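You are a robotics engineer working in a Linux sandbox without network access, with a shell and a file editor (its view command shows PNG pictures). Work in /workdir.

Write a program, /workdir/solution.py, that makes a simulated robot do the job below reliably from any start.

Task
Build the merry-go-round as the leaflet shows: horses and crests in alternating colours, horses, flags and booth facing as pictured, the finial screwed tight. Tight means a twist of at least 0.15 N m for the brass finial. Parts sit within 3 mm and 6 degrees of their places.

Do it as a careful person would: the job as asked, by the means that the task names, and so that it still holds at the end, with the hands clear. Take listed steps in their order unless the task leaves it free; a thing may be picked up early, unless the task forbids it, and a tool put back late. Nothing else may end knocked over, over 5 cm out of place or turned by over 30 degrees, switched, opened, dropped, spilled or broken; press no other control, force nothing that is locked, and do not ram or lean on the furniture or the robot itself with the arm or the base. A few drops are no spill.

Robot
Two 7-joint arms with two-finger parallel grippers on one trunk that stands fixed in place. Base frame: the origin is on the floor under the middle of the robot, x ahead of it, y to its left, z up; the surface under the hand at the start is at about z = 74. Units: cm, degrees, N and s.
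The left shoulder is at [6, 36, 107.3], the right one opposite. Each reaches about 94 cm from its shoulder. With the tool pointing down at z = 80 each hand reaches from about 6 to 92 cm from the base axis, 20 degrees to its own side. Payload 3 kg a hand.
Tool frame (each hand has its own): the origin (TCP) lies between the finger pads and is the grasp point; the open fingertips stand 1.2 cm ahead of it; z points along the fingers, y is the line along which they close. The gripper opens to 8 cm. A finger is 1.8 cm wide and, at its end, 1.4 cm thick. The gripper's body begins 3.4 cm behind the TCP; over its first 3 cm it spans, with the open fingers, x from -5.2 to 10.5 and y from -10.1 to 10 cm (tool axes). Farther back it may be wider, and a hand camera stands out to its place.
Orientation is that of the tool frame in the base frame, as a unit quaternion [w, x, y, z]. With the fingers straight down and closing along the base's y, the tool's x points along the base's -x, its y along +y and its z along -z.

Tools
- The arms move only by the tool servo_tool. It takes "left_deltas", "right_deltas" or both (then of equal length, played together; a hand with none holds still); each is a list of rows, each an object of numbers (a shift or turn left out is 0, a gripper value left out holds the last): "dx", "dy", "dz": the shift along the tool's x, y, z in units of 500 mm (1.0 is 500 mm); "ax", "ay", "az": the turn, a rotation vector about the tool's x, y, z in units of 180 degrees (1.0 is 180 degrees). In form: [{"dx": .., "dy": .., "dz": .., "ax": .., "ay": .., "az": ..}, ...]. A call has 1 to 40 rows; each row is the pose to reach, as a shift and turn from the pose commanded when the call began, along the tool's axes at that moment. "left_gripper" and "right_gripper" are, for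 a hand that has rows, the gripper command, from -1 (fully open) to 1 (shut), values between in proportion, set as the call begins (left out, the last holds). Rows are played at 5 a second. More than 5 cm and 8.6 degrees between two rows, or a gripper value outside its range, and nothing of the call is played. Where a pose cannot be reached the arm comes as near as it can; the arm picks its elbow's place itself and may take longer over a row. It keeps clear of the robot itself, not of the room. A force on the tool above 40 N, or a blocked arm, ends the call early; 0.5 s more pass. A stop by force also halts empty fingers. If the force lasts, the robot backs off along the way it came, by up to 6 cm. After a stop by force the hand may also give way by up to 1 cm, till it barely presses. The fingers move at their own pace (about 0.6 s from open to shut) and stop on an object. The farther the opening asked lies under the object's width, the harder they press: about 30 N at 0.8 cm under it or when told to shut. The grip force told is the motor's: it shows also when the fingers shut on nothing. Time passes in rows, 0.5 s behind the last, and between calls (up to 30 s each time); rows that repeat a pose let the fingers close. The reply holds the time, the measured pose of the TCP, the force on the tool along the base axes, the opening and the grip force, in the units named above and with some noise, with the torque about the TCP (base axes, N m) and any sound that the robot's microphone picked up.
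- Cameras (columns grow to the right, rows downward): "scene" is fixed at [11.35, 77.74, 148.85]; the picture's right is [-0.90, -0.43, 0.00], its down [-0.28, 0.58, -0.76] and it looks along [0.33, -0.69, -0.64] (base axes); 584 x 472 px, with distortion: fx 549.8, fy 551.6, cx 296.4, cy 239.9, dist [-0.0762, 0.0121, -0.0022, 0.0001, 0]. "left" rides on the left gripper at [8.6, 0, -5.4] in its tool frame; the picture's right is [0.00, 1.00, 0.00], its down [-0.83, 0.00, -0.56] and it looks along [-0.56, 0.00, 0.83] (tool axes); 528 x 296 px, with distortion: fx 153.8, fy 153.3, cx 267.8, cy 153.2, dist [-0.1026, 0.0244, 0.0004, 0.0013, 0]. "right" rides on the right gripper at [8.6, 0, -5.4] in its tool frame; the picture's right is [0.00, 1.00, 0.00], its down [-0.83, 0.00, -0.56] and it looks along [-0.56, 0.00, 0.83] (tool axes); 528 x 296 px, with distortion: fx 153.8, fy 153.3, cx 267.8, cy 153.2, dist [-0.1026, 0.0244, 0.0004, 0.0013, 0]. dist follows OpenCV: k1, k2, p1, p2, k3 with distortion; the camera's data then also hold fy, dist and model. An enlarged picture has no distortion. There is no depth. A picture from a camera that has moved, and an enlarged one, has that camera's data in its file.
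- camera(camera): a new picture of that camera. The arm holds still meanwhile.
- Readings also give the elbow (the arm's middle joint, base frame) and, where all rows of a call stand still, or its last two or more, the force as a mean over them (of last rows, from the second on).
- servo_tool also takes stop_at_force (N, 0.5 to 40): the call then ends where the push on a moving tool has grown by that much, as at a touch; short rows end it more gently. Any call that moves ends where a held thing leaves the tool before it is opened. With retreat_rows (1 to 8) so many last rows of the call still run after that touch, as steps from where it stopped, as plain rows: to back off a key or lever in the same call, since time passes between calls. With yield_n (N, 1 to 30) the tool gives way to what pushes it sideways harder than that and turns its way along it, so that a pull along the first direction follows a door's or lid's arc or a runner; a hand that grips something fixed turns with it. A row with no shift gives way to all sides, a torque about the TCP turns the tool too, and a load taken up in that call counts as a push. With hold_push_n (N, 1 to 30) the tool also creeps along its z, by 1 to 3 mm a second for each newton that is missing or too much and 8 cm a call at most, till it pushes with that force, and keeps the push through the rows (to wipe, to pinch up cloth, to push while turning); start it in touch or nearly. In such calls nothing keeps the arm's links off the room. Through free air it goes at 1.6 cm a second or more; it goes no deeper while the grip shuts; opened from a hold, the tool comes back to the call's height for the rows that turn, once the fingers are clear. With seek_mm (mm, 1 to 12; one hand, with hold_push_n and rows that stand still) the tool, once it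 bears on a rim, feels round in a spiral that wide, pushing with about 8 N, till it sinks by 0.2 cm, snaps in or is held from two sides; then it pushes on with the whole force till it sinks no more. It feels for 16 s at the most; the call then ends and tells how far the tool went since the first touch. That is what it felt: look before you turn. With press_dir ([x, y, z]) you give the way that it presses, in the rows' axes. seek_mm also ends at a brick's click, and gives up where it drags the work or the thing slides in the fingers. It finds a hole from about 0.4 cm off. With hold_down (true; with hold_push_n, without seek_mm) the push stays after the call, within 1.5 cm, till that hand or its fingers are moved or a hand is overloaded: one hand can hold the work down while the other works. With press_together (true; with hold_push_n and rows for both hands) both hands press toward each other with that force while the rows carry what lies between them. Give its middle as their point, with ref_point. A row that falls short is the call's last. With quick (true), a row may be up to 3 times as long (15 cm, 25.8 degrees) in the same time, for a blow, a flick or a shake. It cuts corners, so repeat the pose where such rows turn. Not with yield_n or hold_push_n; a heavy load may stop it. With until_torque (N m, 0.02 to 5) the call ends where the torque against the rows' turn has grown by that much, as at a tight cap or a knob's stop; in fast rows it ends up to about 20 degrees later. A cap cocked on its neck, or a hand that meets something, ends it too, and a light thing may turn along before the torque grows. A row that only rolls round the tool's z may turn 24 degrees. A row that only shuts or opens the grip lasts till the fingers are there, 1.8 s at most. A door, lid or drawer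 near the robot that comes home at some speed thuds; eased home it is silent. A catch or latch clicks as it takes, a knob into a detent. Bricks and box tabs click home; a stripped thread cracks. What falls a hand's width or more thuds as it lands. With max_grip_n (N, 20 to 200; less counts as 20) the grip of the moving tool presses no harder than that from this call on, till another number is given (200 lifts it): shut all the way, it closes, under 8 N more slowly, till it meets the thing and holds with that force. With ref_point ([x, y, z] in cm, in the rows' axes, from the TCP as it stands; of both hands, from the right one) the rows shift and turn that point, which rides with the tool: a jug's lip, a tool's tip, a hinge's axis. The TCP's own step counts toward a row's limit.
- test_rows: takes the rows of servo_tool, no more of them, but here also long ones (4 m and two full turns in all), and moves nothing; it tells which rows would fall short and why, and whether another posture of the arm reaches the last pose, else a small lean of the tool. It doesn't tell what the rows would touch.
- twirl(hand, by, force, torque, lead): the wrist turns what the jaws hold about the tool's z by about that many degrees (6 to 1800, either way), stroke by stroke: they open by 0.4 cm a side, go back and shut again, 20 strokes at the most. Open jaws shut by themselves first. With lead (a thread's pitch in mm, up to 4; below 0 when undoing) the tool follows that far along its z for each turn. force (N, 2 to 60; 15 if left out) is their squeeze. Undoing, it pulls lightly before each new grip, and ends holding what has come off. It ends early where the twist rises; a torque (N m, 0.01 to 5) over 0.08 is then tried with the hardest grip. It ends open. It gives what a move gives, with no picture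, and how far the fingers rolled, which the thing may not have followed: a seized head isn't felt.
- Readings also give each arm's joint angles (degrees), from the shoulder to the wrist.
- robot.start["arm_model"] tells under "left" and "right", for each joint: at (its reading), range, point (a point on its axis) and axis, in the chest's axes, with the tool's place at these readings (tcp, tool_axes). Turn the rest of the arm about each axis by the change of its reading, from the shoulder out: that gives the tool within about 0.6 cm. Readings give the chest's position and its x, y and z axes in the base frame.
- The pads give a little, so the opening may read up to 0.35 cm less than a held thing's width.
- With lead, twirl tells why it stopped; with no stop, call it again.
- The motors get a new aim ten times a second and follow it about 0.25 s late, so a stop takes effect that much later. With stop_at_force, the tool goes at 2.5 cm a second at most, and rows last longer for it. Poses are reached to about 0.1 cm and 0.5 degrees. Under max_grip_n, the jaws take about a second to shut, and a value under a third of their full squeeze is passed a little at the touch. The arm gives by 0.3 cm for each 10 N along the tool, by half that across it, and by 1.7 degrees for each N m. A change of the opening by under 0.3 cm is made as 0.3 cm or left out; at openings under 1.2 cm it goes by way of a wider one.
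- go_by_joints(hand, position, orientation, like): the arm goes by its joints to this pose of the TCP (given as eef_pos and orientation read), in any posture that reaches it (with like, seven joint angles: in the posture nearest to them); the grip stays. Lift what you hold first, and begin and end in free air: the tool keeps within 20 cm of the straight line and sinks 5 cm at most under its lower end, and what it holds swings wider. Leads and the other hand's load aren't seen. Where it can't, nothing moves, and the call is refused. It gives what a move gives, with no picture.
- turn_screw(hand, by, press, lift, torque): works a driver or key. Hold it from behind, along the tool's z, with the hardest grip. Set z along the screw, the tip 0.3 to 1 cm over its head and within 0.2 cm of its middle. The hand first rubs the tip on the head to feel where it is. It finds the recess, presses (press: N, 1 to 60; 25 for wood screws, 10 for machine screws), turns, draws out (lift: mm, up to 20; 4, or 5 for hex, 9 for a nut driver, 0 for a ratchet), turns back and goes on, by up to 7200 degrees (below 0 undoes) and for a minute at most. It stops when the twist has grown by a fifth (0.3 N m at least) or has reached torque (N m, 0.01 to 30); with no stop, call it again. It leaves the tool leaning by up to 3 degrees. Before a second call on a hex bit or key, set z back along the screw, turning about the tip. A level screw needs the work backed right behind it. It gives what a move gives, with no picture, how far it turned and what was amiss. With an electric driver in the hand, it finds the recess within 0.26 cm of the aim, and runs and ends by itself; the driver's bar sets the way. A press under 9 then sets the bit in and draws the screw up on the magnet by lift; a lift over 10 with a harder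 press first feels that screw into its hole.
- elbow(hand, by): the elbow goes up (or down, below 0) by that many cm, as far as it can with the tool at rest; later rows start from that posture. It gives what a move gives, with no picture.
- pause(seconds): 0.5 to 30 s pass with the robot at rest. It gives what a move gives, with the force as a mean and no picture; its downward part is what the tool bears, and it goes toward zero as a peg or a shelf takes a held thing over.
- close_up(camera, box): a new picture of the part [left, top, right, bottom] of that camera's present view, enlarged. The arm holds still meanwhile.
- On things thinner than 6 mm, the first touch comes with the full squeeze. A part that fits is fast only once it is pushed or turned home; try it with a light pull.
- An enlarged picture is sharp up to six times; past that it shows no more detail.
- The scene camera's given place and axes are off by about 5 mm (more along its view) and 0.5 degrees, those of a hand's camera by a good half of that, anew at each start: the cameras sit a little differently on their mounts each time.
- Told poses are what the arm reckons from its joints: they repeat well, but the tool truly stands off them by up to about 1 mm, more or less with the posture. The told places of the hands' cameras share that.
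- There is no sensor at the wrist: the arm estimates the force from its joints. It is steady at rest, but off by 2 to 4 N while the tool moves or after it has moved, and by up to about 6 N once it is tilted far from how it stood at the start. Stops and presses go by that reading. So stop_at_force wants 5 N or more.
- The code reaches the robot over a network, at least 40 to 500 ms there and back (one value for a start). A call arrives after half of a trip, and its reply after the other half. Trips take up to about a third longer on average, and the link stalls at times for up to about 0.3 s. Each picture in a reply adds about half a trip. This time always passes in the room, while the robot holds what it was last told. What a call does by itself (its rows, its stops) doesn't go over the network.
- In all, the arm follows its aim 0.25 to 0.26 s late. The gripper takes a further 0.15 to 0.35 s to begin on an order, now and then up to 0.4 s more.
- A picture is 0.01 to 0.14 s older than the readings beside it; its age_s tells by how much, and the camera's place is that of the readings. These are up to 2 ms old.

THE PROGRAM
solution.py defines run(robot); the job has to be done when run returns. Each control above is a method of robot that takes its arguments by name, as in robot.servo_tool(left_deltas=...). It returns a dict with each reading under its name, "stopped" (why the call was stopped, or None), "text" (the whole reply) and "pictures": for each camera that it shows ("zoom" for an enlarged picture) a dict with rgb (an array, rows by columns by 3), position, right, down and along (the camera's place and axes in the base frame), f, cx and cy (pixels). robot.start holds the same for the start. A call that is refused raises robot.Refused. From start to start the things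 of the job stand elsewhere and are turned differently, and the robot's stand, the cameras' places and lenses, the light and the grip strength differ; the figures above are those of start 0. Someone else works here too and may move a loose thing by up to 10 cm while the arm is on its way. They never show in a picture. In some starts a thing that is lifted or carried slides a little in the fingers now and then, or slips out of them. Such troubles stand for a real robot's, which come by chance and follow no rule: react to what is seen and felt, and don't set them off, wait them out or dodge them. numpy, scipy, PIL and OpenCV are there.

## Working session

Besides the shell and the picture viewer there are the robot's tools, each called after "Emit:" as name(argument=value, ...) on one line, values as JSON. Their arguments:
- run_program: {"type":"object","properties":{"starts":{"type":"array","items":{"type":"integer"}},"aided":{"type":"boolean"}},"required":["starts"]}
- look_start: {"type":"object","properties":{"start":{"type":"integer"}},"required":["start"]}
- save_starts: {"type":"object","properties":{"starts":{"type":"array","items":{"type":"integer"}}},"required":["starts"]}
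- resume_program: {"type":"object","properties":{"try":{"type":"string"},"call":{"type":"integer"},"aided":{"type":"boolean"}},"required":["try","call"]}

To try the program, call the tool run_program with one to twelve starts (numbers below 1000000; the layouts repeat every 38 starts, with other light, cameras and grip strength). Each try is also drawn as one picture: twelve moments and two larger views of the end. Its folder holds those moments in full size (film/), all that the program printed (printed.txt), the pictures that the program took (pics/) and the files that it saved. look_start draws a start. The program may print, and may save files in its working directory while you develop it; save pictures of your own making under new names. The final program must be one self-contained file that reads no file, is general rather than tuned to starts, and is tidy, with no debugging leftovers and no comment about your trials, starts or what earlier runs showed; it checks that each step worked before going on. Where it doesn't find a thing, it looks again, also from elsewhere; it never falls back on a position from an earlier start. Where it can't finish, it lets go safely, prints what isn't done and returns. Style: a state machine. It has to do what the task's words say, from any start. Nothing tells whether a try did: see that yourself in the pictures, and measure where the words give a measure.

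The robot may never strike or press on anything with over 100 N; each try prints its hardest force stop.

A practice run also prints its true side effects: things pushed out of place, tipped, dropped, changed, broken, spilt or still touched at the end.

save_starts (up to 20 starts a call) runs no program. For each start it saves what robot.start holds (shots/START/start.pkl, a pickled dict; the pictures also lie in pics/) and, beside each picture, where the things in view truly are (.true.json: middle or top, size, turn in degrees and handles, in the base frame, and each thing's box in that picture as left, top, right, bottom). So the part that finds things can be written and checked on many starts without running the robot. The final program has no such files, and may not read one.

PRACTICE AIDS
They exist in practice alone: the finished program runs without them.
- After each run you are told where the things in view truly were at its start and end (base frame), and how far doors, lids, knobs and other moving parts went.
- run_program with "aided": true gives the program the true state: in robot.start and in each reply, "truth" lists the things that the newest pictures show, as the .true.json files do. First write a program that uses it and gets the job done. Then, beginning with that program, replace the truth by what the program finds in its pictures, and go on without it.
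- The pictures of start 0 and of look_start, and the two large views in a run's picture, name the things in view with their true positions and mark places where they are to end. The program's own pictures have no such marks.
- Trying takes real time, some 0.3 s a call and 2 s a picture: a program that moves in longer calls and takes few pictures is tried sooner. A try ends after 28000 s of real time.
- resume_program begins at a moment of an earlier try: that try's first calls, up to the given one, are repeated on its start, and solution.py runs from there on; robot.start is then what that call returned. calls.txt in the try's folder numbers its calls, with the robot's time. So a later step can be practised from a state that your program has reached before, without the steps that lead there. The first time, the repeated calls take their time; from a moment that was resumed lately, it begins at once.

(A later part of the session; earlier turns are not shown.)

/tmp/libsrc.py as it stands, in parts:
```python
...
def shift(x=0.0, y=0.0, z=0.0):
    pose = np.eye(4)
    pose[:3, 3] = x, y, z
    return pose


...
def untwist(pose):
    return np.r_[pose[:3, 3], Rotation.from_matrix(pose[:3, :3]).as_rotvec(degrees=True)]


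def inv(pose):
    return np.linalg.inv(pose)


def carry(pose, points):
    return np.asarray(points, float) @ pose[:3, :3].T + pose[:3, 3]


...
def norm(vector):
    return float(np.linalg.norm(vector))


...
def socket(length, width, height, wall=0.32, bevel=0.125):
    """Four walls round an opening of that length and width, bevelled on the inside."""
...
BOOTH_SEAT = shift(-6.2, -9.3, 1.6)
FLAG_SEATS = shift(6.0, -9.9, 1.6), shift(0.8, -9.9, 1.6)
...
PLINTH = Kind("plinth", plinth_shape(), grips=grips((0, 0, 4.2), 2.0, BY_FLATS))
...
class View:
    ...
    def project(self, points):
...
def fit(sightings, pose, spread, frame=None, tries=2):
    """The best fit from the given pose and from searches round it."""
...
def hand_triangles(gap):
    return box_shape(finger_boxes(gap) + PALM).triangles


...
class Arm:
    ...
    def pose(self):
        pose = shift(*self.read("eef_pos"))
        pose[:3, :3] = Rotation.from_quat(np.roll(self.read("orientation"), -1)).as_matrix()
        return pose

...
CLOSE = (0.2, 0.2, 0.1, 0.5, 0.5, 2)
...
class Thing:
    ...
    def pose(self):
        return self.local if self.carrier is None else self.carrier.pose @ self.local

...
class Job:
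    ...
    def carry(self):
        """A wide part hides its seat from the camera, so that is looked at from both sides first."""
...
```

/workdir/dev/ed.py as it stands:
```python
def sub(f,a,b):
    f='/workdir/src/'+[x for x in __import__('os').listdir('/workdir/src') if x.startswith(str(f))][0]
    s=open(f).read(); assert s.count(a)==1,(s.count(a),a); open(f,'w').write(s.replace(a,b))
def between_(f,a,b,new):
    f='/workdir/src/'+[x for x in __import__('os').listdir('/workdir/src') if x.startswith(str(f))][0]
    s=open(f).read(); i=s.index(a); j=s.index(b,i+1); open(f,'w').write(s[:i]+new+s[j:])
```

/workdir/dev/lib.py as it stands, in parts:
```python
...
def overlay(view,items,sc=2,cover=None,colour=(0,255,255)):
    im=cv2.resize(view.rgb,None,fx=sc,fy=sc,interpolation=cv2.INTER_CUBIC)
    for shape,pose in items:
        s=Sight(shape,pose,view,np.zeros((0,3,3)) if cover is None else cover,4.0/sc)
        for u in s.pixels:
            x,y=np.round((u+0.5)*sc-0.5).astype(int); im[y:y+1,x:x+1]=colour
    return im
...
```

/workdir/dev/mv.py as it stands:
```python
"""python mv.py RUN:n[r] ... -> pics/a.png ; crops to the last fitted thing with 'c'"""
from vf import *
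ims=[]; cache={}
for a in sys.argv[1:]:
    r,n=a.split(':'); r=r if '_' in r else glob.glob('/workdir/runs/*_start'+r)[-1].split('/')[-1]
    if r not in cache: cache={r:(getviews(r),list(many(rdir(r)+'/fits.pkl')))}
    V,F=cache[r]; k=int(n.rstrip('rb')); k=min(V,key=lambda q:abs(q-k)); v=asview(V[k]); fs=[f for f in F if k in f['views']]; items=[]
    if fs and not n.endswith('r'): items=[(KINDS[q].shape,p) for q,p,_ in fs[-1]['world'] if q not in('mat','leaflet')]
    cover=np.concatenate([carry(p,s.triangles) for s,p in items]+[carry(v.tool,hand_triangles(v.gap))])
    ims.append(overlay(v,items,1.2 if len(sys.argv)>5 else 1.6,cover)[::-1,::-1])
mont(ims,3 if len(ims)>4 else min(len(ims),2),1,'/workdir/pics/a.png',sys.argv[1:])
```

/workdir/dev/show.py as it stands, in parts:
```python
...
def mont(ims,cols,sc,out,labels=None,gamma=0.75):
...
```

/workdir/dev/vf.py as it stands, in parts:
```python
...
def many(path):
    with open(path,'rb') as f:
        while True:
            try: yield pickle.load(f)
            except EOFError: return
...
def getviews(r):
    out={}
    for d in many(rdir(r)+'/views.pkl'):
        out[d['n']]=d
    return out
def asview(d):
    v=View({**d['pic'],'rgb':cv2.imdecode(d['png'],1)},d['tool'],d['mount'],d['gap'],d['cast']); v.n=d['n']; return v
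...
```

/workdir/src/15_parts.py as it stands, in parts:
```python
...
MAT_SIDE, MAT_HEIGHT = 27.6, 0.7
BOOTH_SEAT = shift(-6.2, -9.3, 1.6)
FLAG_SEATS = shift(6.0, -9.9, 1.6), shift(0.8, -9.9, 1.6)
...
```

```bash
cd /workdir; grep -E '^  #(70[0-5]|71[4-7]) ' runs/027_start85/log.txt | cut -c1-150; grep -E '^  #(80[0-5]) ' runs/027_start84/log.txt | cut -c1-150; cd dev; python mv.py 027_start85:695 027_start85:698 027_start85:702 027_start84:795 027_start84:798 027_start84:802
```

```text
  #700 servo_tool r rows 12 t 1010 pos [ 44.53 -30.71  83.65] F [ 0.3 -0.6  1.5] gap 4.62 gf 0.0 J [  -2    4    8  156   68   25 -132]  
  #701 servo_tool r rows 17 t 1014 pos [ 45.23 -28.26  78.18] F [ 1.5 -0.3 -0.4] gap 4.62 gf 0.0 J [   0   17   12  149   83   19 -145]  
  #703 servo_tool r rows 3 t 1016 pos [ 45.23 -28.27  78.18] F [ 1.5 -0.2 -0.3] gap 2.9 gf 35.7 J [   0   17   12  149   83   19 -144]  
  #704 servo_tool r rows 3 t 1018 pos [ 45.23 -28.27  78.19] F [ 1.6 -0.7 -0.5] gap 4.6 gf 0.0 J [   0   17   12  149   83   19 -144]  
  #705 servo_tool r rows 9 t 1020 pos [ 44.6  -30.67  83.65] F [0.7 0.1 0.2] gap 4.6 gf 0.0 J [  -2    4    8  156   68   24 -132]  
  #714 servo_tool r rows 16 t 1036 pos [ 45.23 -28.06  78.2 ] F [ 0.7 -0.7  1.7] gap 4.6 gf 0.1 J [   0   17   12  149   79   19 -143]  
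  #716 servo_tool r rows 3 t 1038 pos [ 45.23 -28.09  78.24] F [ 0.5 -0.6  1.8] gap 2.88 gf 36.2 J [   0   17   12  149   79   19 -143]  
  #717 servo_tool r rows 3 t 1039 pos [ 45.23 -28.09  78.24] F [ 0.5 -0.6  1.7] gap 4.58 gf 0.0 J [   0   17   12  149   79   19 -143]  
  #800 servo_tool r rows 12 t 1334 pos [ 51.78 -40.96  81.61] F [0.4 2.9 3.7] gap 4.56 gf 0.1 J [-91 -77 108 141  81  45  34]  
  #801 servo_tool r rows 15 t 1338 pos [ 52.4  -43.56  76.24] F [2.3 2.2 1.5] gap 4.56 gf 0.0 J [-99 -80 116 136  88  41  29]  
  #803 servo_tool r rows 3 t 1340 pos [ 52.41 -43.58  76.24] F [2.7 2.6 1. ] gap 2.87 gf 21.4 J [-99 -80 116 136  88  41  30]  
  #804 servo_tool r rows 3 t 1342 pos [ 52.41 -43.58  76.24] F [2.7 2.5 1. ] gap 4.57 gf 0.0 J [-99 -80 116 136  88  41  30]  
  #805 servo_tool r rows 8 t 1345 pos [ 51.69 -40.97  81.6 ] F [1.9 1.7 1.7] gap 4.57 gf 0.1 J [-91 -77 108 141  80  45  34]  
```

View /workdir/pics/a.png

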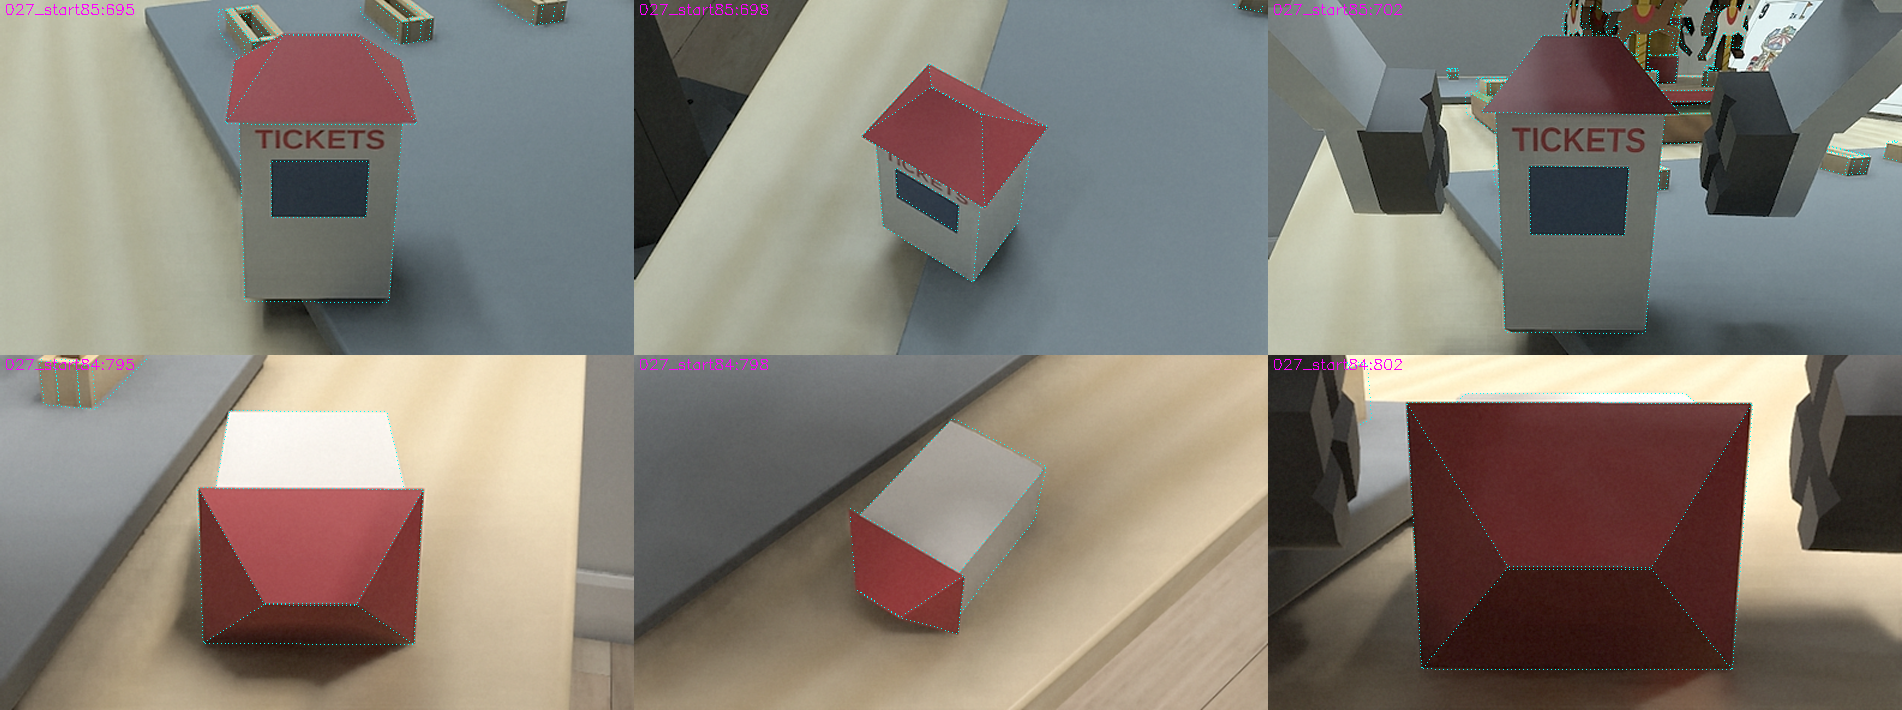

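```bash
cd /workdir; for r in 96 92 81 78; do python dev/sl.py 027_start$r 30 | grep -E '==|booth' | cut -c1-330 | awk 'NR<9'; done; grep -n 'STOP' runs/027_start81/log.txt | cut -c1-330 | head
```

```text
== 027_start96
#750 booth r y52>180 l55>55: [ALI plinth v762 e0.93 p0.99 d[ 0.01 0.24 -0.01 0.21 0.2 0.3 ]] <INS #766 STOP stopped in row 7 (right hand)> <INS #767 STOP stopped in row 5 (right hand)> <INS #768 STOP stopped in row 4 (right hand)> <INS #769 STOP stopped in row 3 (right hand)> [CHE plinth v776 e0.56 p0.99 d[-0.03 -0.06 0.21 0.37 
#776 booth l y-1>0 l30>31: <cant> <cant> <cant> <cant> <cant> <cant> <cant> <cant> <cant> <cant> <cant> <cant> <cant> <cant> <cant> <cant> <cant> <cant> <cant> <cant> <cant> <cant> <cant> <cant> <cant> <cant> <cant> <cant> <cant> <cant> <cant> <cant> <cant> <cant> <APP no route> <cant> <cant> <cant> <cant> <cant> <cant> <cant> <
#853 booth l y-1>0 l35>36: <cant> <cant> <cant> <cant> <cant> <cant> <cant> <cant> <cant> <cant> <cant> <cant> <cant> <cant> <cant> <cant> <cant> <cant> <cant> <cant> <cant> <cant> <cant> <cant> <cant> <cant> <cant> <cant> <cant> <cant> <cant> <cant> <cant> <cant> <APP no route> <cant> <cant> <cant> <cant> <cant> <cant> <cant> <
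#2391 booth l y0>-1 l36>34: <cant> <cant> <cant> <cant> <cant> <cant> <cant> <cant> <cant> <cant> <cant> <cant> <cant> <cant> <cant> <cant> <cant> <cant> <cant> <cant> <cant> <cant> <cant> <cant> <cant> <cant> <cant> <cant> <cant> <cant> <cant> <cant> <cant> <cant> <APP no route> <cant> <cant> <cant> <cant> <cant> <cant> <cant> 
== 027_start92
 FIND_PLINTH m0.84 m0.82 (booth [ 46.33 -36.09 75.4 ] yaw 3 tilt 88)
#717 booth r REST y-7>-90 l33>55: [APP booth v726 e0.75 p0.81 d[ 0.06 -0.03 0.01 -177.99 22.9 8.39]]
#726 booth r y-7>89 l32>55: [ALI plinth v746 e0.79 p0.95 d[0.06 0.23 0.02 1.29 0.11 1.39]] <INS #750 STOP stopped in row 6 (right hand)> <INS #751 STOP stopped in row 5 (right hand)> <INS #752 STOP stopped in row 3 (right hand)> <INS #753 STOP stopped in row 5 (right hand)> [CHE plinth v759 e0.49 p0.96] [CHE plinth v759 e0.48 p1
#759 booth l REST y90>0 l45>45: <INS #778 STOP stopped in row 6 (left hand):>
#781 booth l y90>-1 l30>31: <INS #805 STOP stopped in row 8 (left hand):>
== 027_start81
 FIND_PLINTH m0.82 m0.84 <SUR no route> <SUR no route> (canopy [39.29 25.97 76.12] yaw 11 tilt 6) (booth [ 35.59 -32.08 75. ] yaw -80 tilt 88) (finial [ 34.35 -15.32 75.18] yaw 18 tilt 88)
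#1572 booth r REST y11>-30 l28>60: <APP no route>
#1575 booth r REST y11>-30 l23>55: <APP no route>
#1575 booth r REST y11>-60 l33>55: <APP no route>
#1575 booth l REST y11>90 l28>60: <cant> <cant> <cant> <cant> <cant> <cant> <cant> <cant> <cant> <cant> <cant> <cant> <cant> <cant> <cant> <cant> <cant> <cant> <cant> <cant> <cant> <cant> <cant> <cant> <cant> <cant> <cant> <cant> <cant> <cant> <cant> <cant> <cant> <cant> <cant> <APP no route>
#1610 booth l REST y11>90 l33>55: <cant> <cant> <cant> <cant> <cant> <cant> <cant> <cant> <cant> <cant> <cant> <cant> <cant> <cant> <cant> <cant> <cant> <cant> <cant> <cant> <cant> <cant> <cant> <cant> <cant> <cant> <cant> <cant> <cant> <cant> <cant> <cant> <cant> <cant> <cant> <cant> <cant> <APP no route>
#1647 booth l REST y11>90 l23>55: <GRA #1658 STOP stopped in row 1 (left hand):> [LIF booth v1661 e0.32 p0.00 BAD] [LIF booth v1661 e0.32 p0.20 BAD d[ -1.08 0.03 0.26 -0.38 -14.02 2.19]] PUT_BACK
== 027_start78
#759 booth r REST y89>-90:
#779 booth r y0>-2 l30>30: [APP booth v785 e0.69 p0.77 d[ -0.02 -0.04 0.04 -0.7 0. 179.94]]
#785 booth r REST y90>-30:
#804 booth r y59>-2 l30>30: [ALI plinth v823 e0.44 p1.00] <INS #825 STOP stopped in row 6 (right hand)> <INS #826 STOP stopped in row 5 (right hand)> <INS #827 STOP stopped in row 3 (right hand)>
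566:  #513 servo_tool l rows 12 t 331 pos [49.24  1.72 84.01] F [-2.   1.7  2.4] gap 0.56 gf 29.5 J [ -3  30  40 125 -33  36  60] STOP stopped in row 11 (left hand): the force on the tool changed by as much as was asked; the commanded pose now lies on the row's line, as far along as the tool got left joints allow a turn about th
746:  #653 servo_tool l rows 11 t 473 pos [57.46 -2.95 84.64] F [-1.9  0.1  1.5] gap 0.54 gf 28.9 J [ 13  37  26 105 -21  43 -11] STOP stopped in row 9 (left hand): the force on the tool changed by as much as was asked; the commanded pose now lies on the row's line, as far along as the tool got left joints allow a turn about the
1773:  #1470 servo_tool r rows 9 t 1246 pos [54.75  1.62 91.2 ] F [1.1 0.9 1. ] gap 2.52 gf 28.8 J [  15   25   24  112  -14   47 -142] STOP stopped in row 7 (right hand): the force on the tool changed by as much as was asked; the commanded pose now lies on the row's line, as far along as the tool got right joints allow a turn a
1774:  #1471 servo_tool r rows 7 t 1248 pos [54.78  1.62 91.2 ] F [0.8 1.3 2.1] gap 2.52 gf 28.6 J [  15   25   24  112  -14   47 -142] STOP stopped in row 5 (right hand): the force on the tool changed by as much as was asked; the commanded pose now lies on the row's line, as far along as the tool got right joints allow a turn a
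2015:  #1658 servo_tool l rows 3 t 1587 pos [ 35.39 -31.94  75.43] F [-1.3  1.5  2.4] gap 2.57 gf 29.6 J [ 70  59   0  76 -30  46 102] STOP stopped in row 1 (left hand): the force on the tool passed its limit at 40 N (the readings are from after the stop); the commanded pose is now the measured one left joints allow a turn about
2035:  #1673 servo_tool r rows 15 t 1630 pos [ 35.6  -32.03  76.26] F [ 1.7 -0.7  1.2] gap 6.85 gf 0.0 J [ 132  -21 -142  162  -71   15  -42] STOP stopped in row 15 (right hand): the force on the tool changed by as much as was asked; the commanded pose now lies on the row's line, as far along as the tool got right joints allow a
2301:  #1910 servo_tool r rows 12 t 1820 pos [45.31  7.91 79.19] F [ 0.5 -1.   1.7] gap 2.57 gf 29.0 J [ 89  56 -28  97 138 -25 -68] STOP stopped in row 7 (right hand): the force on the tool changed by as much as was asked; the commanded pose now lies on the row's line, as far along as the tool got right joints allow a turn abou
2302:  #1911 servo_tool r rows 10 t 1822 pos [45.3   7.9  79.19] F [ 0.8 -1.6  1.3] gap 2.57 gf 28.7 J [ 89  56 -28  97 138 -25 -68] STOP stopped in row 5 (right hand): the force on the tool changed by as much as was asked; the commanded pose now lies on the row's line, as far along as the tool got right joints allow a turn abou
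2303:  #1912 servo_tool r rows 3 t 1827 pos [45.06  7.9  78.3 ] F [ 1.3 -1.1  0.8] gap 2.57 gf 29.5 J [ 88  56 -27  97 137 -24 -66] STOP stopped in row 3 (right hand): it sank and bears again, or is held from two sides; the commanded pose is now the measured one right joints allow a turn about the tool's z of: [200.0, -160.0] th
2375:  #1962 servo_tool r rows 12 t 1926 pos [44.67  1.78 79.67] F [ 1.6 -0.8 -0.1] gap 0.44 gf 29.0 J [116  60 -51 130  79   4   9] STOP stopped in row 7 (right hand): the force on the tool changed by as much as was asked; the commanded pose now lies on the row's line, as far along as the tool got right joints allow a turn abou
```

```bash
cd /workdir; awk '/^APPROACH call 750/{f=1} /^APPROACH call 776/{exit} f' runs/027_start96/log.txt | grep -v '^[A-Z]* call' | cut -c1-150 | tail -22; echo; awk '/^APPROACH call 1647/{f=1} /^APPROACH call 17/{exit} f' runs/027_start81/log.txt | grep -v CANT| cut -c1-170 | head -40; cd dev; python mv.py 027_start96:762 027_start96:764 027_start96:773 027_start96:776 027_start92:746 027_start92:759 027_start81:1657 027_start81:1661 027_start81:1674
```

```text
    fit booth       v[762] s0.08 e 0.81 p 1.00 n  254 d [ 0.03  0.   -0.02 -0.09  0.06  0.01]  0.1s
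    fit plinth      v[762] s0.20 e 0.93 p 0.99 n  224 d [ 0.01  0.24 -0.01  0.21  0.2   0.3 ]  0.1s
    fit plinth      v[762] s0.05 e 0.87 p 0.99 n   82 d [ 0.   -0.    0.    0.02  0.1   0.03]  0.0s
  #763 servo_tool r rows 6 t 1234 pos [56.43  8.16 79.54] F [-0.7  1.2  0.8] gap 2.57 gf 25.5 J [  46   41    0  108 -107   38  -38]  
    fit booth       v[764] s0.08 e 0.82 p 1.00 n  222 d [ 0.02  0.   -0.02 -0.06 -0.17 -0.04]  0.1s
    fit plinth      v[764] s0.20 e 0.94 p 0.98 n  315 d [-0.   -0.02  0.    0.16  0.01 -0.21]  0.1s
    fit plinth      v[764] s0.05 e 0.92 p 0.99 n  166 d [ 0.   -0.    0.    0.02  0.09 -0.02]  0.0s
  #765 servo_tool r rows 2 t 1236 pos [56.42  8.16 79.28] F [-0.8  0.6 -0.9] gap 2.57 gf 24.7 J [  46   42    0  108 -108   39  -37]  
  #766 servo_tool r rows 12 t 1238 pos [56.4   8.21 78.98] F [-1.4  0.7  0.3] gap 2.57 gf 25.0 J [  46   42    0  107 -108   39  -36] STOP stopped in 
  #767 servo_tool r rows 10 t 1240 pos [56.3   8.2  78.88] F [-2.7  0.2  0.9] gap 2.57 gf 25.0 J [  46   42    0  107 -108   39  -36] STOP stopped in 
  #768 servo_tool r rows 9 t 1242 pos [56.32  8.16 78.9 ] F [-3.7  0.2  0.8] gap 2.57 gf 25.0 J [  46   42    0  107 -108   39  -36] STOP stopped in r
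  #769 servo_tool r rows 3 t 1245 pos [56.28  8.13 78.16] F [1.4 2.1 0.1] gap 2.57 gf 25.2 J [  46   43    0  107 -108   40  -36] STOP stopped in row 
  #770 servo_tool r rows 4 t 1246 pos [56.28  8.14 78.15] F [0.3 0.4 6.4] gap 2.57 gf 24.9 J [  46   43    0  107 -109   40  -35]  
  #771 servo_tool r rows 3 t 1248 pos [56.26  8.14 78.16] F [ 0.7  2.  -0.5] gap 3.56 gf 0.1 J [  46   43    0  107 -108   40  -36]  
  #772 servo_tool r rows 10 t 1251 pos [51.3   8.17 81.27] F [-0.1  0.9 -1. ] gap 3.56 gf 0.0 J [  49   35    2  116 -106   43  -35]  
    fit plinth      v[773] s0.20 e 0.80 p 0.99 n  538 d [ 0.01  0.06 -0.03  0.41  0.18  0.07]  0.2s
    fit plinth      v[773] s0.05 e 0.76 p 1.00 n  386 d [-0.   -0.01  0.01  0.2   0.03 -0.01]  0.0s
    fit booth       v[773] s0.15 e 0.92 p 0.82 n  222 d [ 0.02 -0.08 -0.03 -0.46  0.12 -0.11]  0.1s
  #775 servo_tool r rows 20 t 1257 pos [60.51 10.9  92.48] F [ 0.  -0.1 -0.2] gap 3.56 gf 0.1 J [  16   44   32   82  -25   61 -160]  
    fit plinth      v[773, 776] s0.20 e 0.56 p 0.99 n 1378 d [-0.03 -0.06  0.21  0.37 -0.89  0.2 ]  0.5s
    fit plinth      v[773, 776] s0.05 e 0.67 p 1.00 n  677 d [ 0.03 -0.05  0.03 -0.28  0.02 -0.43]  0.2s
    fit booth       v[773, 776] s0.15 e 0.70 p 0.68 n  409 d [-0.1   0.01  0.03  0.27  0.2   0.04]  0.3s

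APPROACH call 1647 real 3019 booth left REST at [ 35.59 -32.08  75.  ] yaws 11 90 leans 23 55 cost 13.51 None
  #1649 servo_tool l rows 34 t 1575 pos [ 33.26 -32.41  80.84] F [-1.3  1.2  0.3] gap 4.57 gf 0.1 J [ 71  52   1  80 -31  49 104]  
  #1652 servo_tool l rows 11 t 1578 pos [ 34.56 -33.21  84.33] F [-0.8 -1.3  1.6] gap 4.57 gf 0.1 J [ 62  52   8  73  -7  55 117]  
    fit booth       v[1650, 1653] s0.60 e 0.70 p 0.77 n  541 d [-0.04  0.1   0.01  0.02  1.24  0.09]  0.6s
  #1655 servo_tool l rows 11 t 1582 pos [ 33.35 -32.36  80.94] F [-1.3  0.2 -0.1] gap 4.57 gf 0.0 J [ 71  52   1  80 -30  49 102]  
GRASP call 1655 real 3035
  #1656 servo_tool l rows 16 t 1586 pos [ 35.46 -32.01  75.42] F [-0.7  0.5  4.8] gap 4.57 gf 0.1 J [ 70  59   0  76 -30  46 102]  
    fit booth       v[1657] s0.20 e 0.81 p 1.00 n  454 d [ 0.03  0.03 -0.01  0.15 -0.16  0.49]  0.1s
    fit booth       v[1657, 1650, 1653] s0.20 e 0.73 p 0.82 n  995 d [ 0.   -0.01 -0.   -0.02 -0.01 -0.38]  0.1s
  #1658 servo_tool l rows 3 t 1587 pos [ 35.39 -31.94  75.43] F [-1.3  1.5  2.4] gap 2.57 gf 29.6 J [ 70  59   0  76 -30  46 102] STOP stopped in row 1 (left hand): the f
LIFT call 1658 real 3039
  #1659 servo_tool l rows 7 t 1590 pos [ 35.44 -32.01  76.7 ] F [-2.   0.6  0.1] gap 2.77 gf 0.1 J [ 70  58   0  76 -30  47 102]  
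  #1660 servo_tool l rows 5 t 1591 pos [ 35.45 -31.97  78.48] F [-2.1  0.7 -0.8] gap 2.77 gf 0.0 J [ 70  55   0  78 -30  48 101]  
    fit booth       v[1661] s0.08 e 0.32 p 0.00 n  459 BAD d [-0.01  0.    0.01  0.09  0.22 -0.09]  0.2s
    fit booth       v[1661] s0.40 e 0.32 p 0.20 n  251 BAD d [ -1.08   0.03   0.26  -0.38 -14.02   2.19]  0.1s
PUT_BACK call 1661 real 3041
  #1663 servo_tool l rows 3 t 1593 pos [ 35.42 -32.05  77.52] F [-1.3  0.6 -0.2] gap 2.77 gf 0.0 J [ 70  56   0  77 -30  46 102]  
  #1664 servo_tool l rows 17 t 1597 pos [ 35.43 -32.11  75.43] F [-1.   2.2  4.8] gap 2.77 gf 0.4 J [ 70  59   0  76 -30  45 102]  
RELEASE call 1664 real 3044
  #1665 servo_tool l rows 3 t 1598 pos [ 35.42 -32.12  75.42] F [-1.3  2.1  5.3] gap 3.47 gf 0.0 J [ 70  59   0  75 -30  45 102]  
  #1666 servo_tool l rows 10 t 1601 pos [ 33.26 -32.45  80.92] F [ 0.3  0.1 -0.3] gap 3.47 gf 0.0 J [ 72  52   0  80 -29  48 102]  
CHECK call 1666 real 3046
    fit booth       v[1667] s0.60 e 0.89 p 0.87 n  220 d [-0.01  0.02  0.    0.39 -0.05  0.7 ]  0.1s
PLAN call 1667 real 3047
APPROACH call 1667 real 3057 booth right REST at [ 35.6  -32.06  74.99] yaws 101 41 leans 4 4 cost 0.51 None
  #1669 servo_tool l rows 33 t 1619 pos [ 48.24  50.02 102.01] F [-1.6  1.   1.2] gap 3.47 gf 0.0 J [ 35 -22 -52 141 -21  55  -2]  
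  #1671 servo_tool r rows 24 t 1625 pos [ 35.96 -31.88  82.05] F [3.5 2.5 1.6] gap 6.85 gf 0.0 J [ 80  -8 -80 170 -29  18 -74]  
    fit booth       v[1672] s0.60 e 0.75 p 0.63 n  380 d [ 0.05  0.    0.14  0.15 -0.24 -0.17]  0.4s
GRASP call 1672 real 3070
  #1673 servo_tool r rows 15 t 1630 pos [ 35.6  -32.03  76.26] F [ 1.7 -0.7  1.2] gap 6.85 gf 0.0 J [ 132  -21 -142  162  -71   15  -42] STOP stopped in row 15 (right han
    fit booth       v[1674] s0.20 e 0.85 p 0.61 n  425 d [-0.04  0.01 -0.06 -0.05 -0.34 -0.29]  0.1s
  #1675 servo_tool r rows 3 t 1632 pos [ 35.6  -32.03  76.26] F [ 1.5 -1.   1.1] gap 4.69 gf 29.0 J [ 132  -21 -142  162  -71   15  -42]  
LIFT call 1675 real 3075
  #1676 servo_tool r rows 7 t 1634 pos [ 35.62 -32.04  77.42] F [ 0.4 -0.5 -3.6] gap 4.69 gf 29.1 J [ 125  -19 -135  163  -67   16  -46]  
  #1677 servo_tool r rows 5 t 1636 pos [ 35.57 -32.07  79.26] F [ 1.3  1.1 -0.5] gap 4.69 gf 29.5 J [ 126  -10 -131  168  -45   12  -62]  
    fit booth       v[1678] s0.08 e 0.88 p 0.57 n  419 d [ 0.03  0.06 -0.04  0.42 -0.12  0.03]  0.1s
CARRY call 1678 real 3079
  #1680 servo_tool r rows 12 t 1640 pos [ 60.02 -34.01  79.55] F [-1.4 -0.7 -1.2] gap 4.69 gf 28.8 J [ 136  -38 -137  124  -39   36  -14]  
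ALIGN call 1680 real 3082
    fit booth       v[1681] s0.08 e 0.69 p 0.57 n  309 d [ 0.04  0.05 -0.04  0.23 -0.05 -0.08]  0.1s
```

View /workdir/pics/a.png

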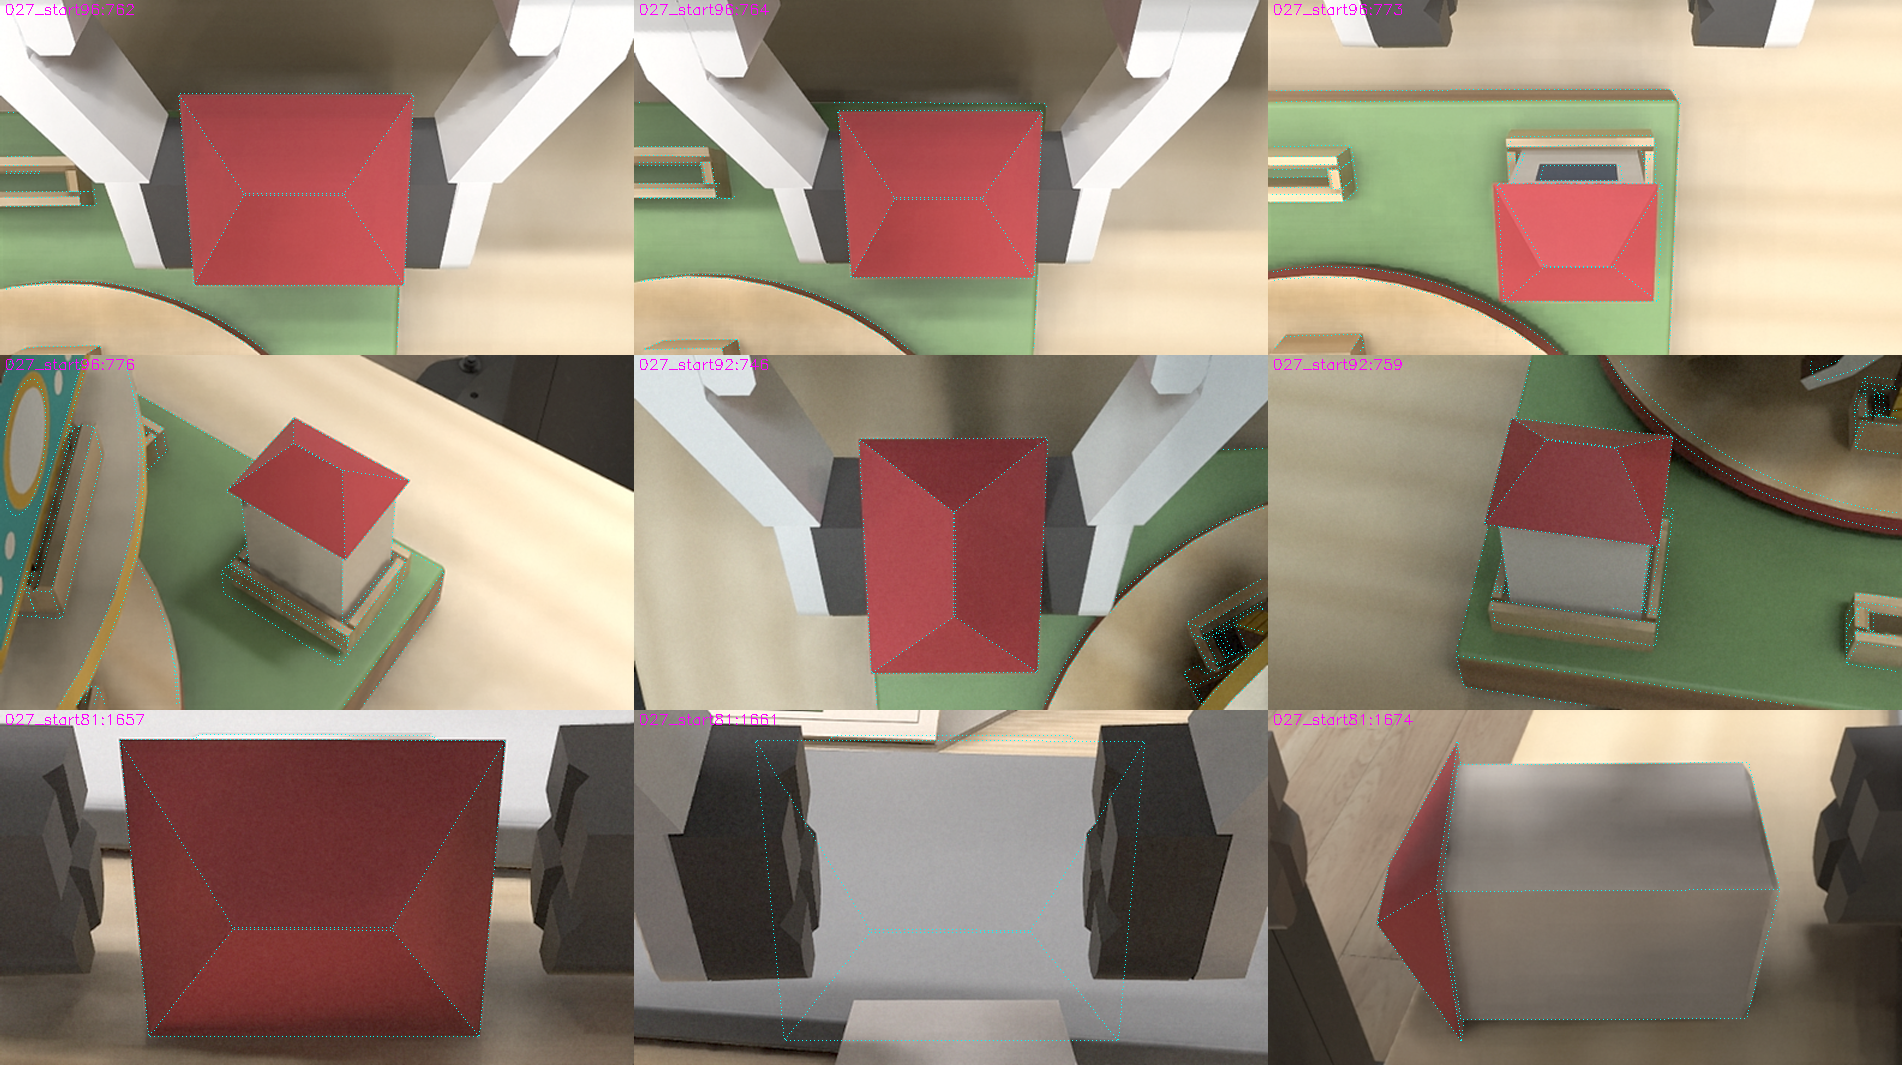

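```bash
cd /workdir/dev; cat > q1.py <<'E'
from vf import *
for d in sorted(glob.glob('/workdir/runs/02[5-7]_*')):
    try: F=list(many(d+'/fits.pkl'))
    except Exception: continue
    for kind,seats in (('booth',[BOOTH_SEAT]),('flag',FLAG_SEATS)):
      out=[]
      for f in F:
        if f['kind']==kind and f['pose'] is not None:
            pl=[p for k,p,_ in f['world'] if k=='plinth'][0]
            e=min((untwist(inv(pl@s)@f['pose']) for s in seats),key=lambda e:norm(e[:3]))
            if norm(e[:3])<0.6: out.append((f['views'],e))
      for v,e in out:
        if kind=='booth': print(d[-10:],kind,len(v),e)
E
python q1.py
```

```text
025_start0 booth 1 [ 0.03 -0.15  0.13  0.62 -0.09 -0.77]
025_start3 booth 1 [-0.02 -0.29  0.12  0.44  0.06 -0.29]
025_start3 booth 2 [-0.04 -0.21  0.11 -0.5   0.15 -0.22]
025_start7 booth 1 [ 0.03 -0.17  0.14  0.62  0.06 -0.33]
27_start78 booth 1 [ 0.05 -0.05  0.11  1.1  -0.18 -1.47]
27_start78 booth 3 [ 0.   -0.08 -0.    2.41  0.36 -0.11]
27_start81 booth 1 [ 0.03 -0.09  0.12  0.87  0.06 -0.66]
27_start81 booth 3 [-0.01 -0.14  0.1   1.73  0.71  0.32]
27_start86 booth 1 [-0.   -0.15  0.03  0.57 -0.12  1.  ]
27_start86 booth 3 [-0.02 -0.14  0.05  0.94  0.38  0.88]
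27_start90 booth 1 [ 0.   -0.14  0.13  0.39 -0.05 -0.54]
27_start90 booth 3 [-0.01 -0.13  0.1   1.21  0.26  0.59]
27_start92 booth 1 [ 0.02 -0.16  0.25  0.05 -0.09 -0.03]
27_start92 booth 2 [  -0.01   -0.2    -0.      0.85   -1.28 -179.57]
27_start92 booth 1 [   0.05   -0.2     0.09    0.62   -1.96 -179.73]
27_start92 booth 1 [   0.12   -0.21    0.09    1.2    -2.16 -179.59]
27_start92 booth 1 [ 0.01 -0.24  0.21  0.84 -0.26 -0.63]
27_start92 booth 2 [ 0.01 -0.15  0.14  0.92  0.03 -0.17]
27_start92 booth 3 [-0.   -0.1   0.09  0.95  0.46 -0.02]
27_start96 booth 1 [ 0.04 -0.24  0.2  -0.37 -0.33 -0.43]
27_start96 booth 2 [-0.04 -0.21  0.17 -0.45  1.04 -0.16]
27_start96 booth 1 [ 0.12 -0.14  0.36 -0.38  0.56 -0.44]
27_start96 booth 1 [ 0.12 -0.1   0.35 -0.73  0.63 -0.61]
27_start96 booth 2 [ 0.12 -0.14  0.34 -0.91  0.64 -0.49]
27_start96 booth 1 [ 0.03 -0.19  0.18  1.4  -0.25 -0.1 ]
27_start96 booth 1 [ 0.04 -0.31  0.15  1.65 -0.17  0.47]
27_start96 booth 1 [ 0.03 -0.45  0.14  1.24  0.04  0.59]
```

```bash
cd /workdir/dev; cat > q2.py <<'E'
from vf import *
R=[]
for d in sorted(glob.glob('/workdir/runs/027_*')):
    F=list(many(d+'/fits.pkl')); V=getviews(d.split('/')[-1]); ns=sorted(n for n in V if n>0)
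    pl=[p for k,p,_ in F[0]['world'] if k=='plinth'][0]
    row=[]
    for hand,sl in (('left',0),('right',4)):
        vs=[asview(V[n]) for n in ns[sl:sl+3]]; m=[V[n]['mount'] for n in ns[8:] if V[n]['hand']==hand][0]
        for v in vs: v.mount=m
        cov=lambda v:carry(v.tool,hand_triangles(v.gap))
        f=fit([(PLINTH.shape,v,cov(v)) for v in vs],pl,CLOSE)
        if f.edges<0.7: continue
        o=[]
        for sh,seat in ((socket(2.66,2.06,0.98),BOOTH_SEAT),(socket(2.44,0.44,0.98),FLAG_SEATS[0]),(socket(2.44,0.44,0.98),FLAG_SEATS[1])):
            g=fit([(sh,v,cov(v)) for v in vs],f.pose@seat,(0.1,0.1,0.1,0.01,0.01,0.01),tries=0)
            o+=list(untwist(inv(f.pose@seat)@g.pose)[:3])+[g.edges]
        R.append(o)
R=np.array(R); print(len(R)); print(np.median(R,0).round(3)); print(R.std(0).round(3))
E
python q2.py; grep -h 'booth' /workdir/dev/m1[0-5].py | head -20
```

```text
24
[-0.    0.01  0.    0.58  0.01 -0.01  0.01  0.81  0.01 -0.01  0.01  0.82]
[0.01 0.02 0.02 0.07 0.01 0.01 0.02 0.05 0.01 0.01 0.02 0.05]
```

```bash
cd /workdir/dev; cat > q3.py <<'E'
from vf import *
ims=[]
for d in ['/workdir/runs/027_start86','/workdir/runs/027_start96']:
    F=list(many(d+'/fits.pkl')); V=getviews(d.split('/')[-1]); ns=sorted(n for n in V if n>0)
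    pl=[p for k,p,_ in F[0]['world'] if k=='plinth'][0]
    vs=[asview(V[n]) for n in ns[0:3]]; m=[V[n]['mount'] for n in ns[8:] if V[n]['hand']=='left'][0]
    for v in vs: v.mount=m
    cov=lambda v:carry(v.tool,hand_triangles(v.gap))
    f=fit([(PLINTH.shape,v,cov(v)) for v in vs],pl,CLOSE)
    for v in vs:
        im=overlay(v,[(PLINTH.shape,f.pose)],7); c=((v.project(carry(f.pose@BOOTH_SEAT,(0,0,0.5)))+0.5)*7).astype(int)
        im=np.pad(im,((300,300),(300,300),(0,0))); ims.append(im[c[1]+80:c[1]+520,c[0]+40:c[0]+560][::-1,::-1].copy())
mont(ims,3,1,'/workdir/pics/a.png',list('abcdef'))
E
python q3.py
```

```text
(no output)
```

View /workdir/pics/a.png

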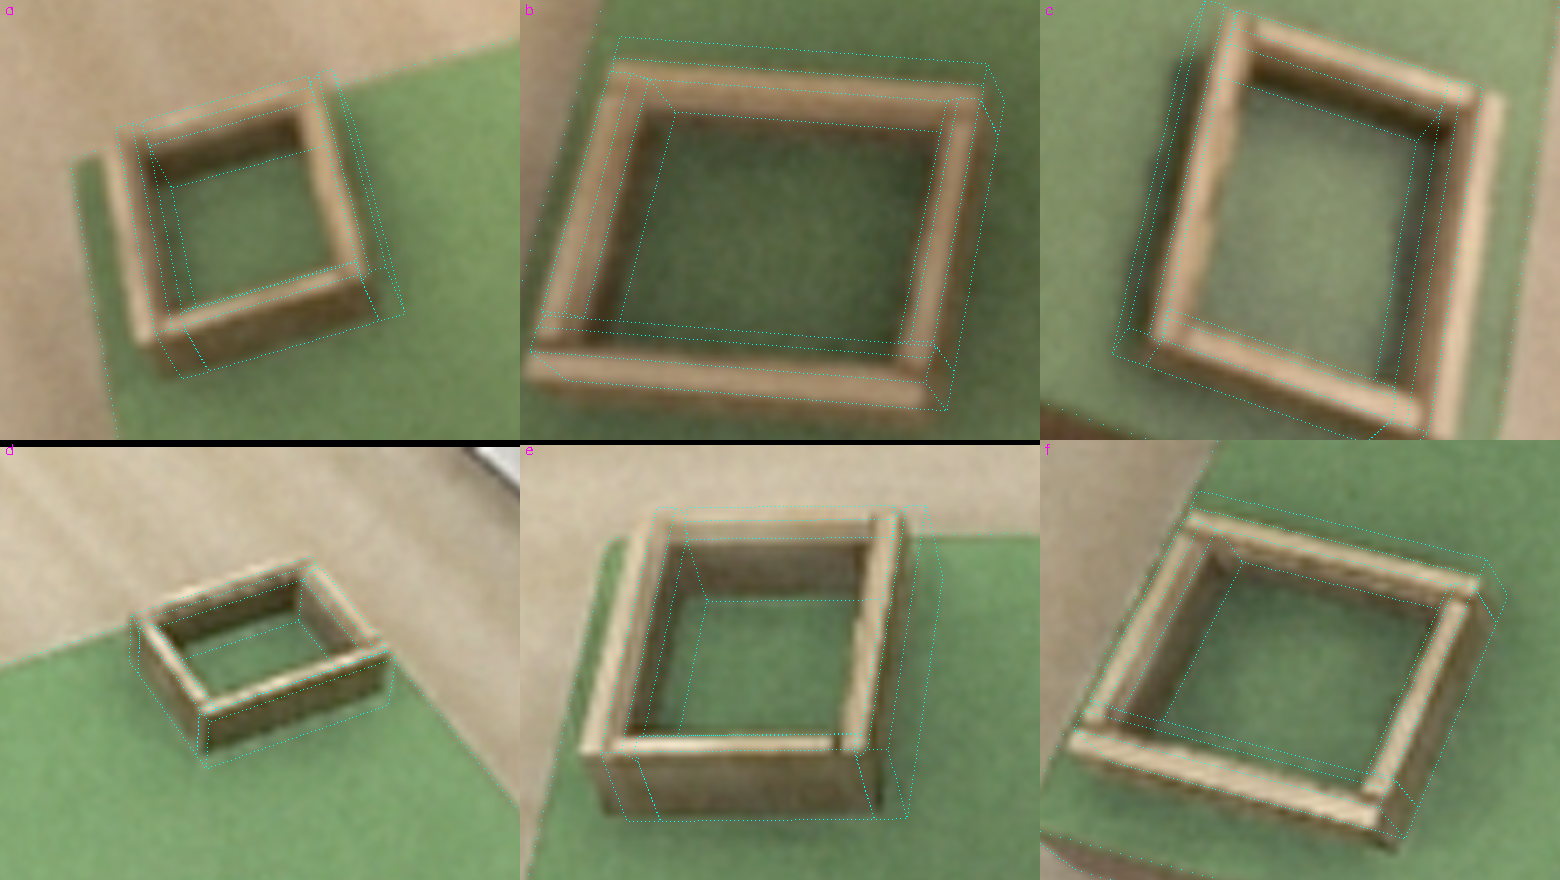

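```bash
cd /workdir/dev; python - <<'E'
from ed import *
sub(15,"shift(-6.2, -9.3, 1.6)","shift(-6.2, -9.5, 1.6)")
E
python q2.py
cat > q4.py <<'E'
from vf import *
S=[]
for d in sorted(glob.glob('/workdir/runs/027_*'))[:8]:
    F=list(many(d+'/fits.pkl')); V=getviews(d.split('/')[-1]); ns=sorted(n for n in V if n>0)
    pl=[p for k,p,_ in F[0]['world'] if k=='plinth'][0]
    vs=[asview(V[n]) for n in ns[0:3]]; m=[V[n]['mount'] for n in ns[8:] if V[n]['hand']=='left'][0]
    for v in vs: v.mount=m
    cov=lambda v:carry(v.tool,hand_triangles(v.gap))
    f=fit([(PLINTH.shape,v,cov(v)) for v in vs],pl,CLOSE); S.append(([(v,cov(v)) for v in vs],f.pose))
for a in [(2.66,2.06,.98),(2.64,2.04,.98),(2.7,2.1,.98),(2.64,2.04,.9),(2.64,2.04,1.05)]:
    print(a,np.mean([fit([(socket(*a),v,c) for v,c in vs],p@BOOTH_SEAT,(0.05,0.05,0.01,0.01,0.01,0.01),tries=0).edges for vs,p in S]).round(3))
E
python q4.py
```

```text
24
[-0.   -0.01  0.01  0.8   0.01 -0.01  0.01  0.81  0.01 -0.01  0.01  0.82]
[0.01 0.01 0.03 0.07 0.01 0.01 0.02 0.05 0.01 0.01 0.01 0.05]
(2.66, 2.06, 0.98) 0.757
(2.64, 2.04, 0.98) 0.76
(2.7, 2.1, 0.98) 0.695
(2.64, 2.04, 0.9) 0.746
(2.64, 2.04, 1.05) 0.714
```

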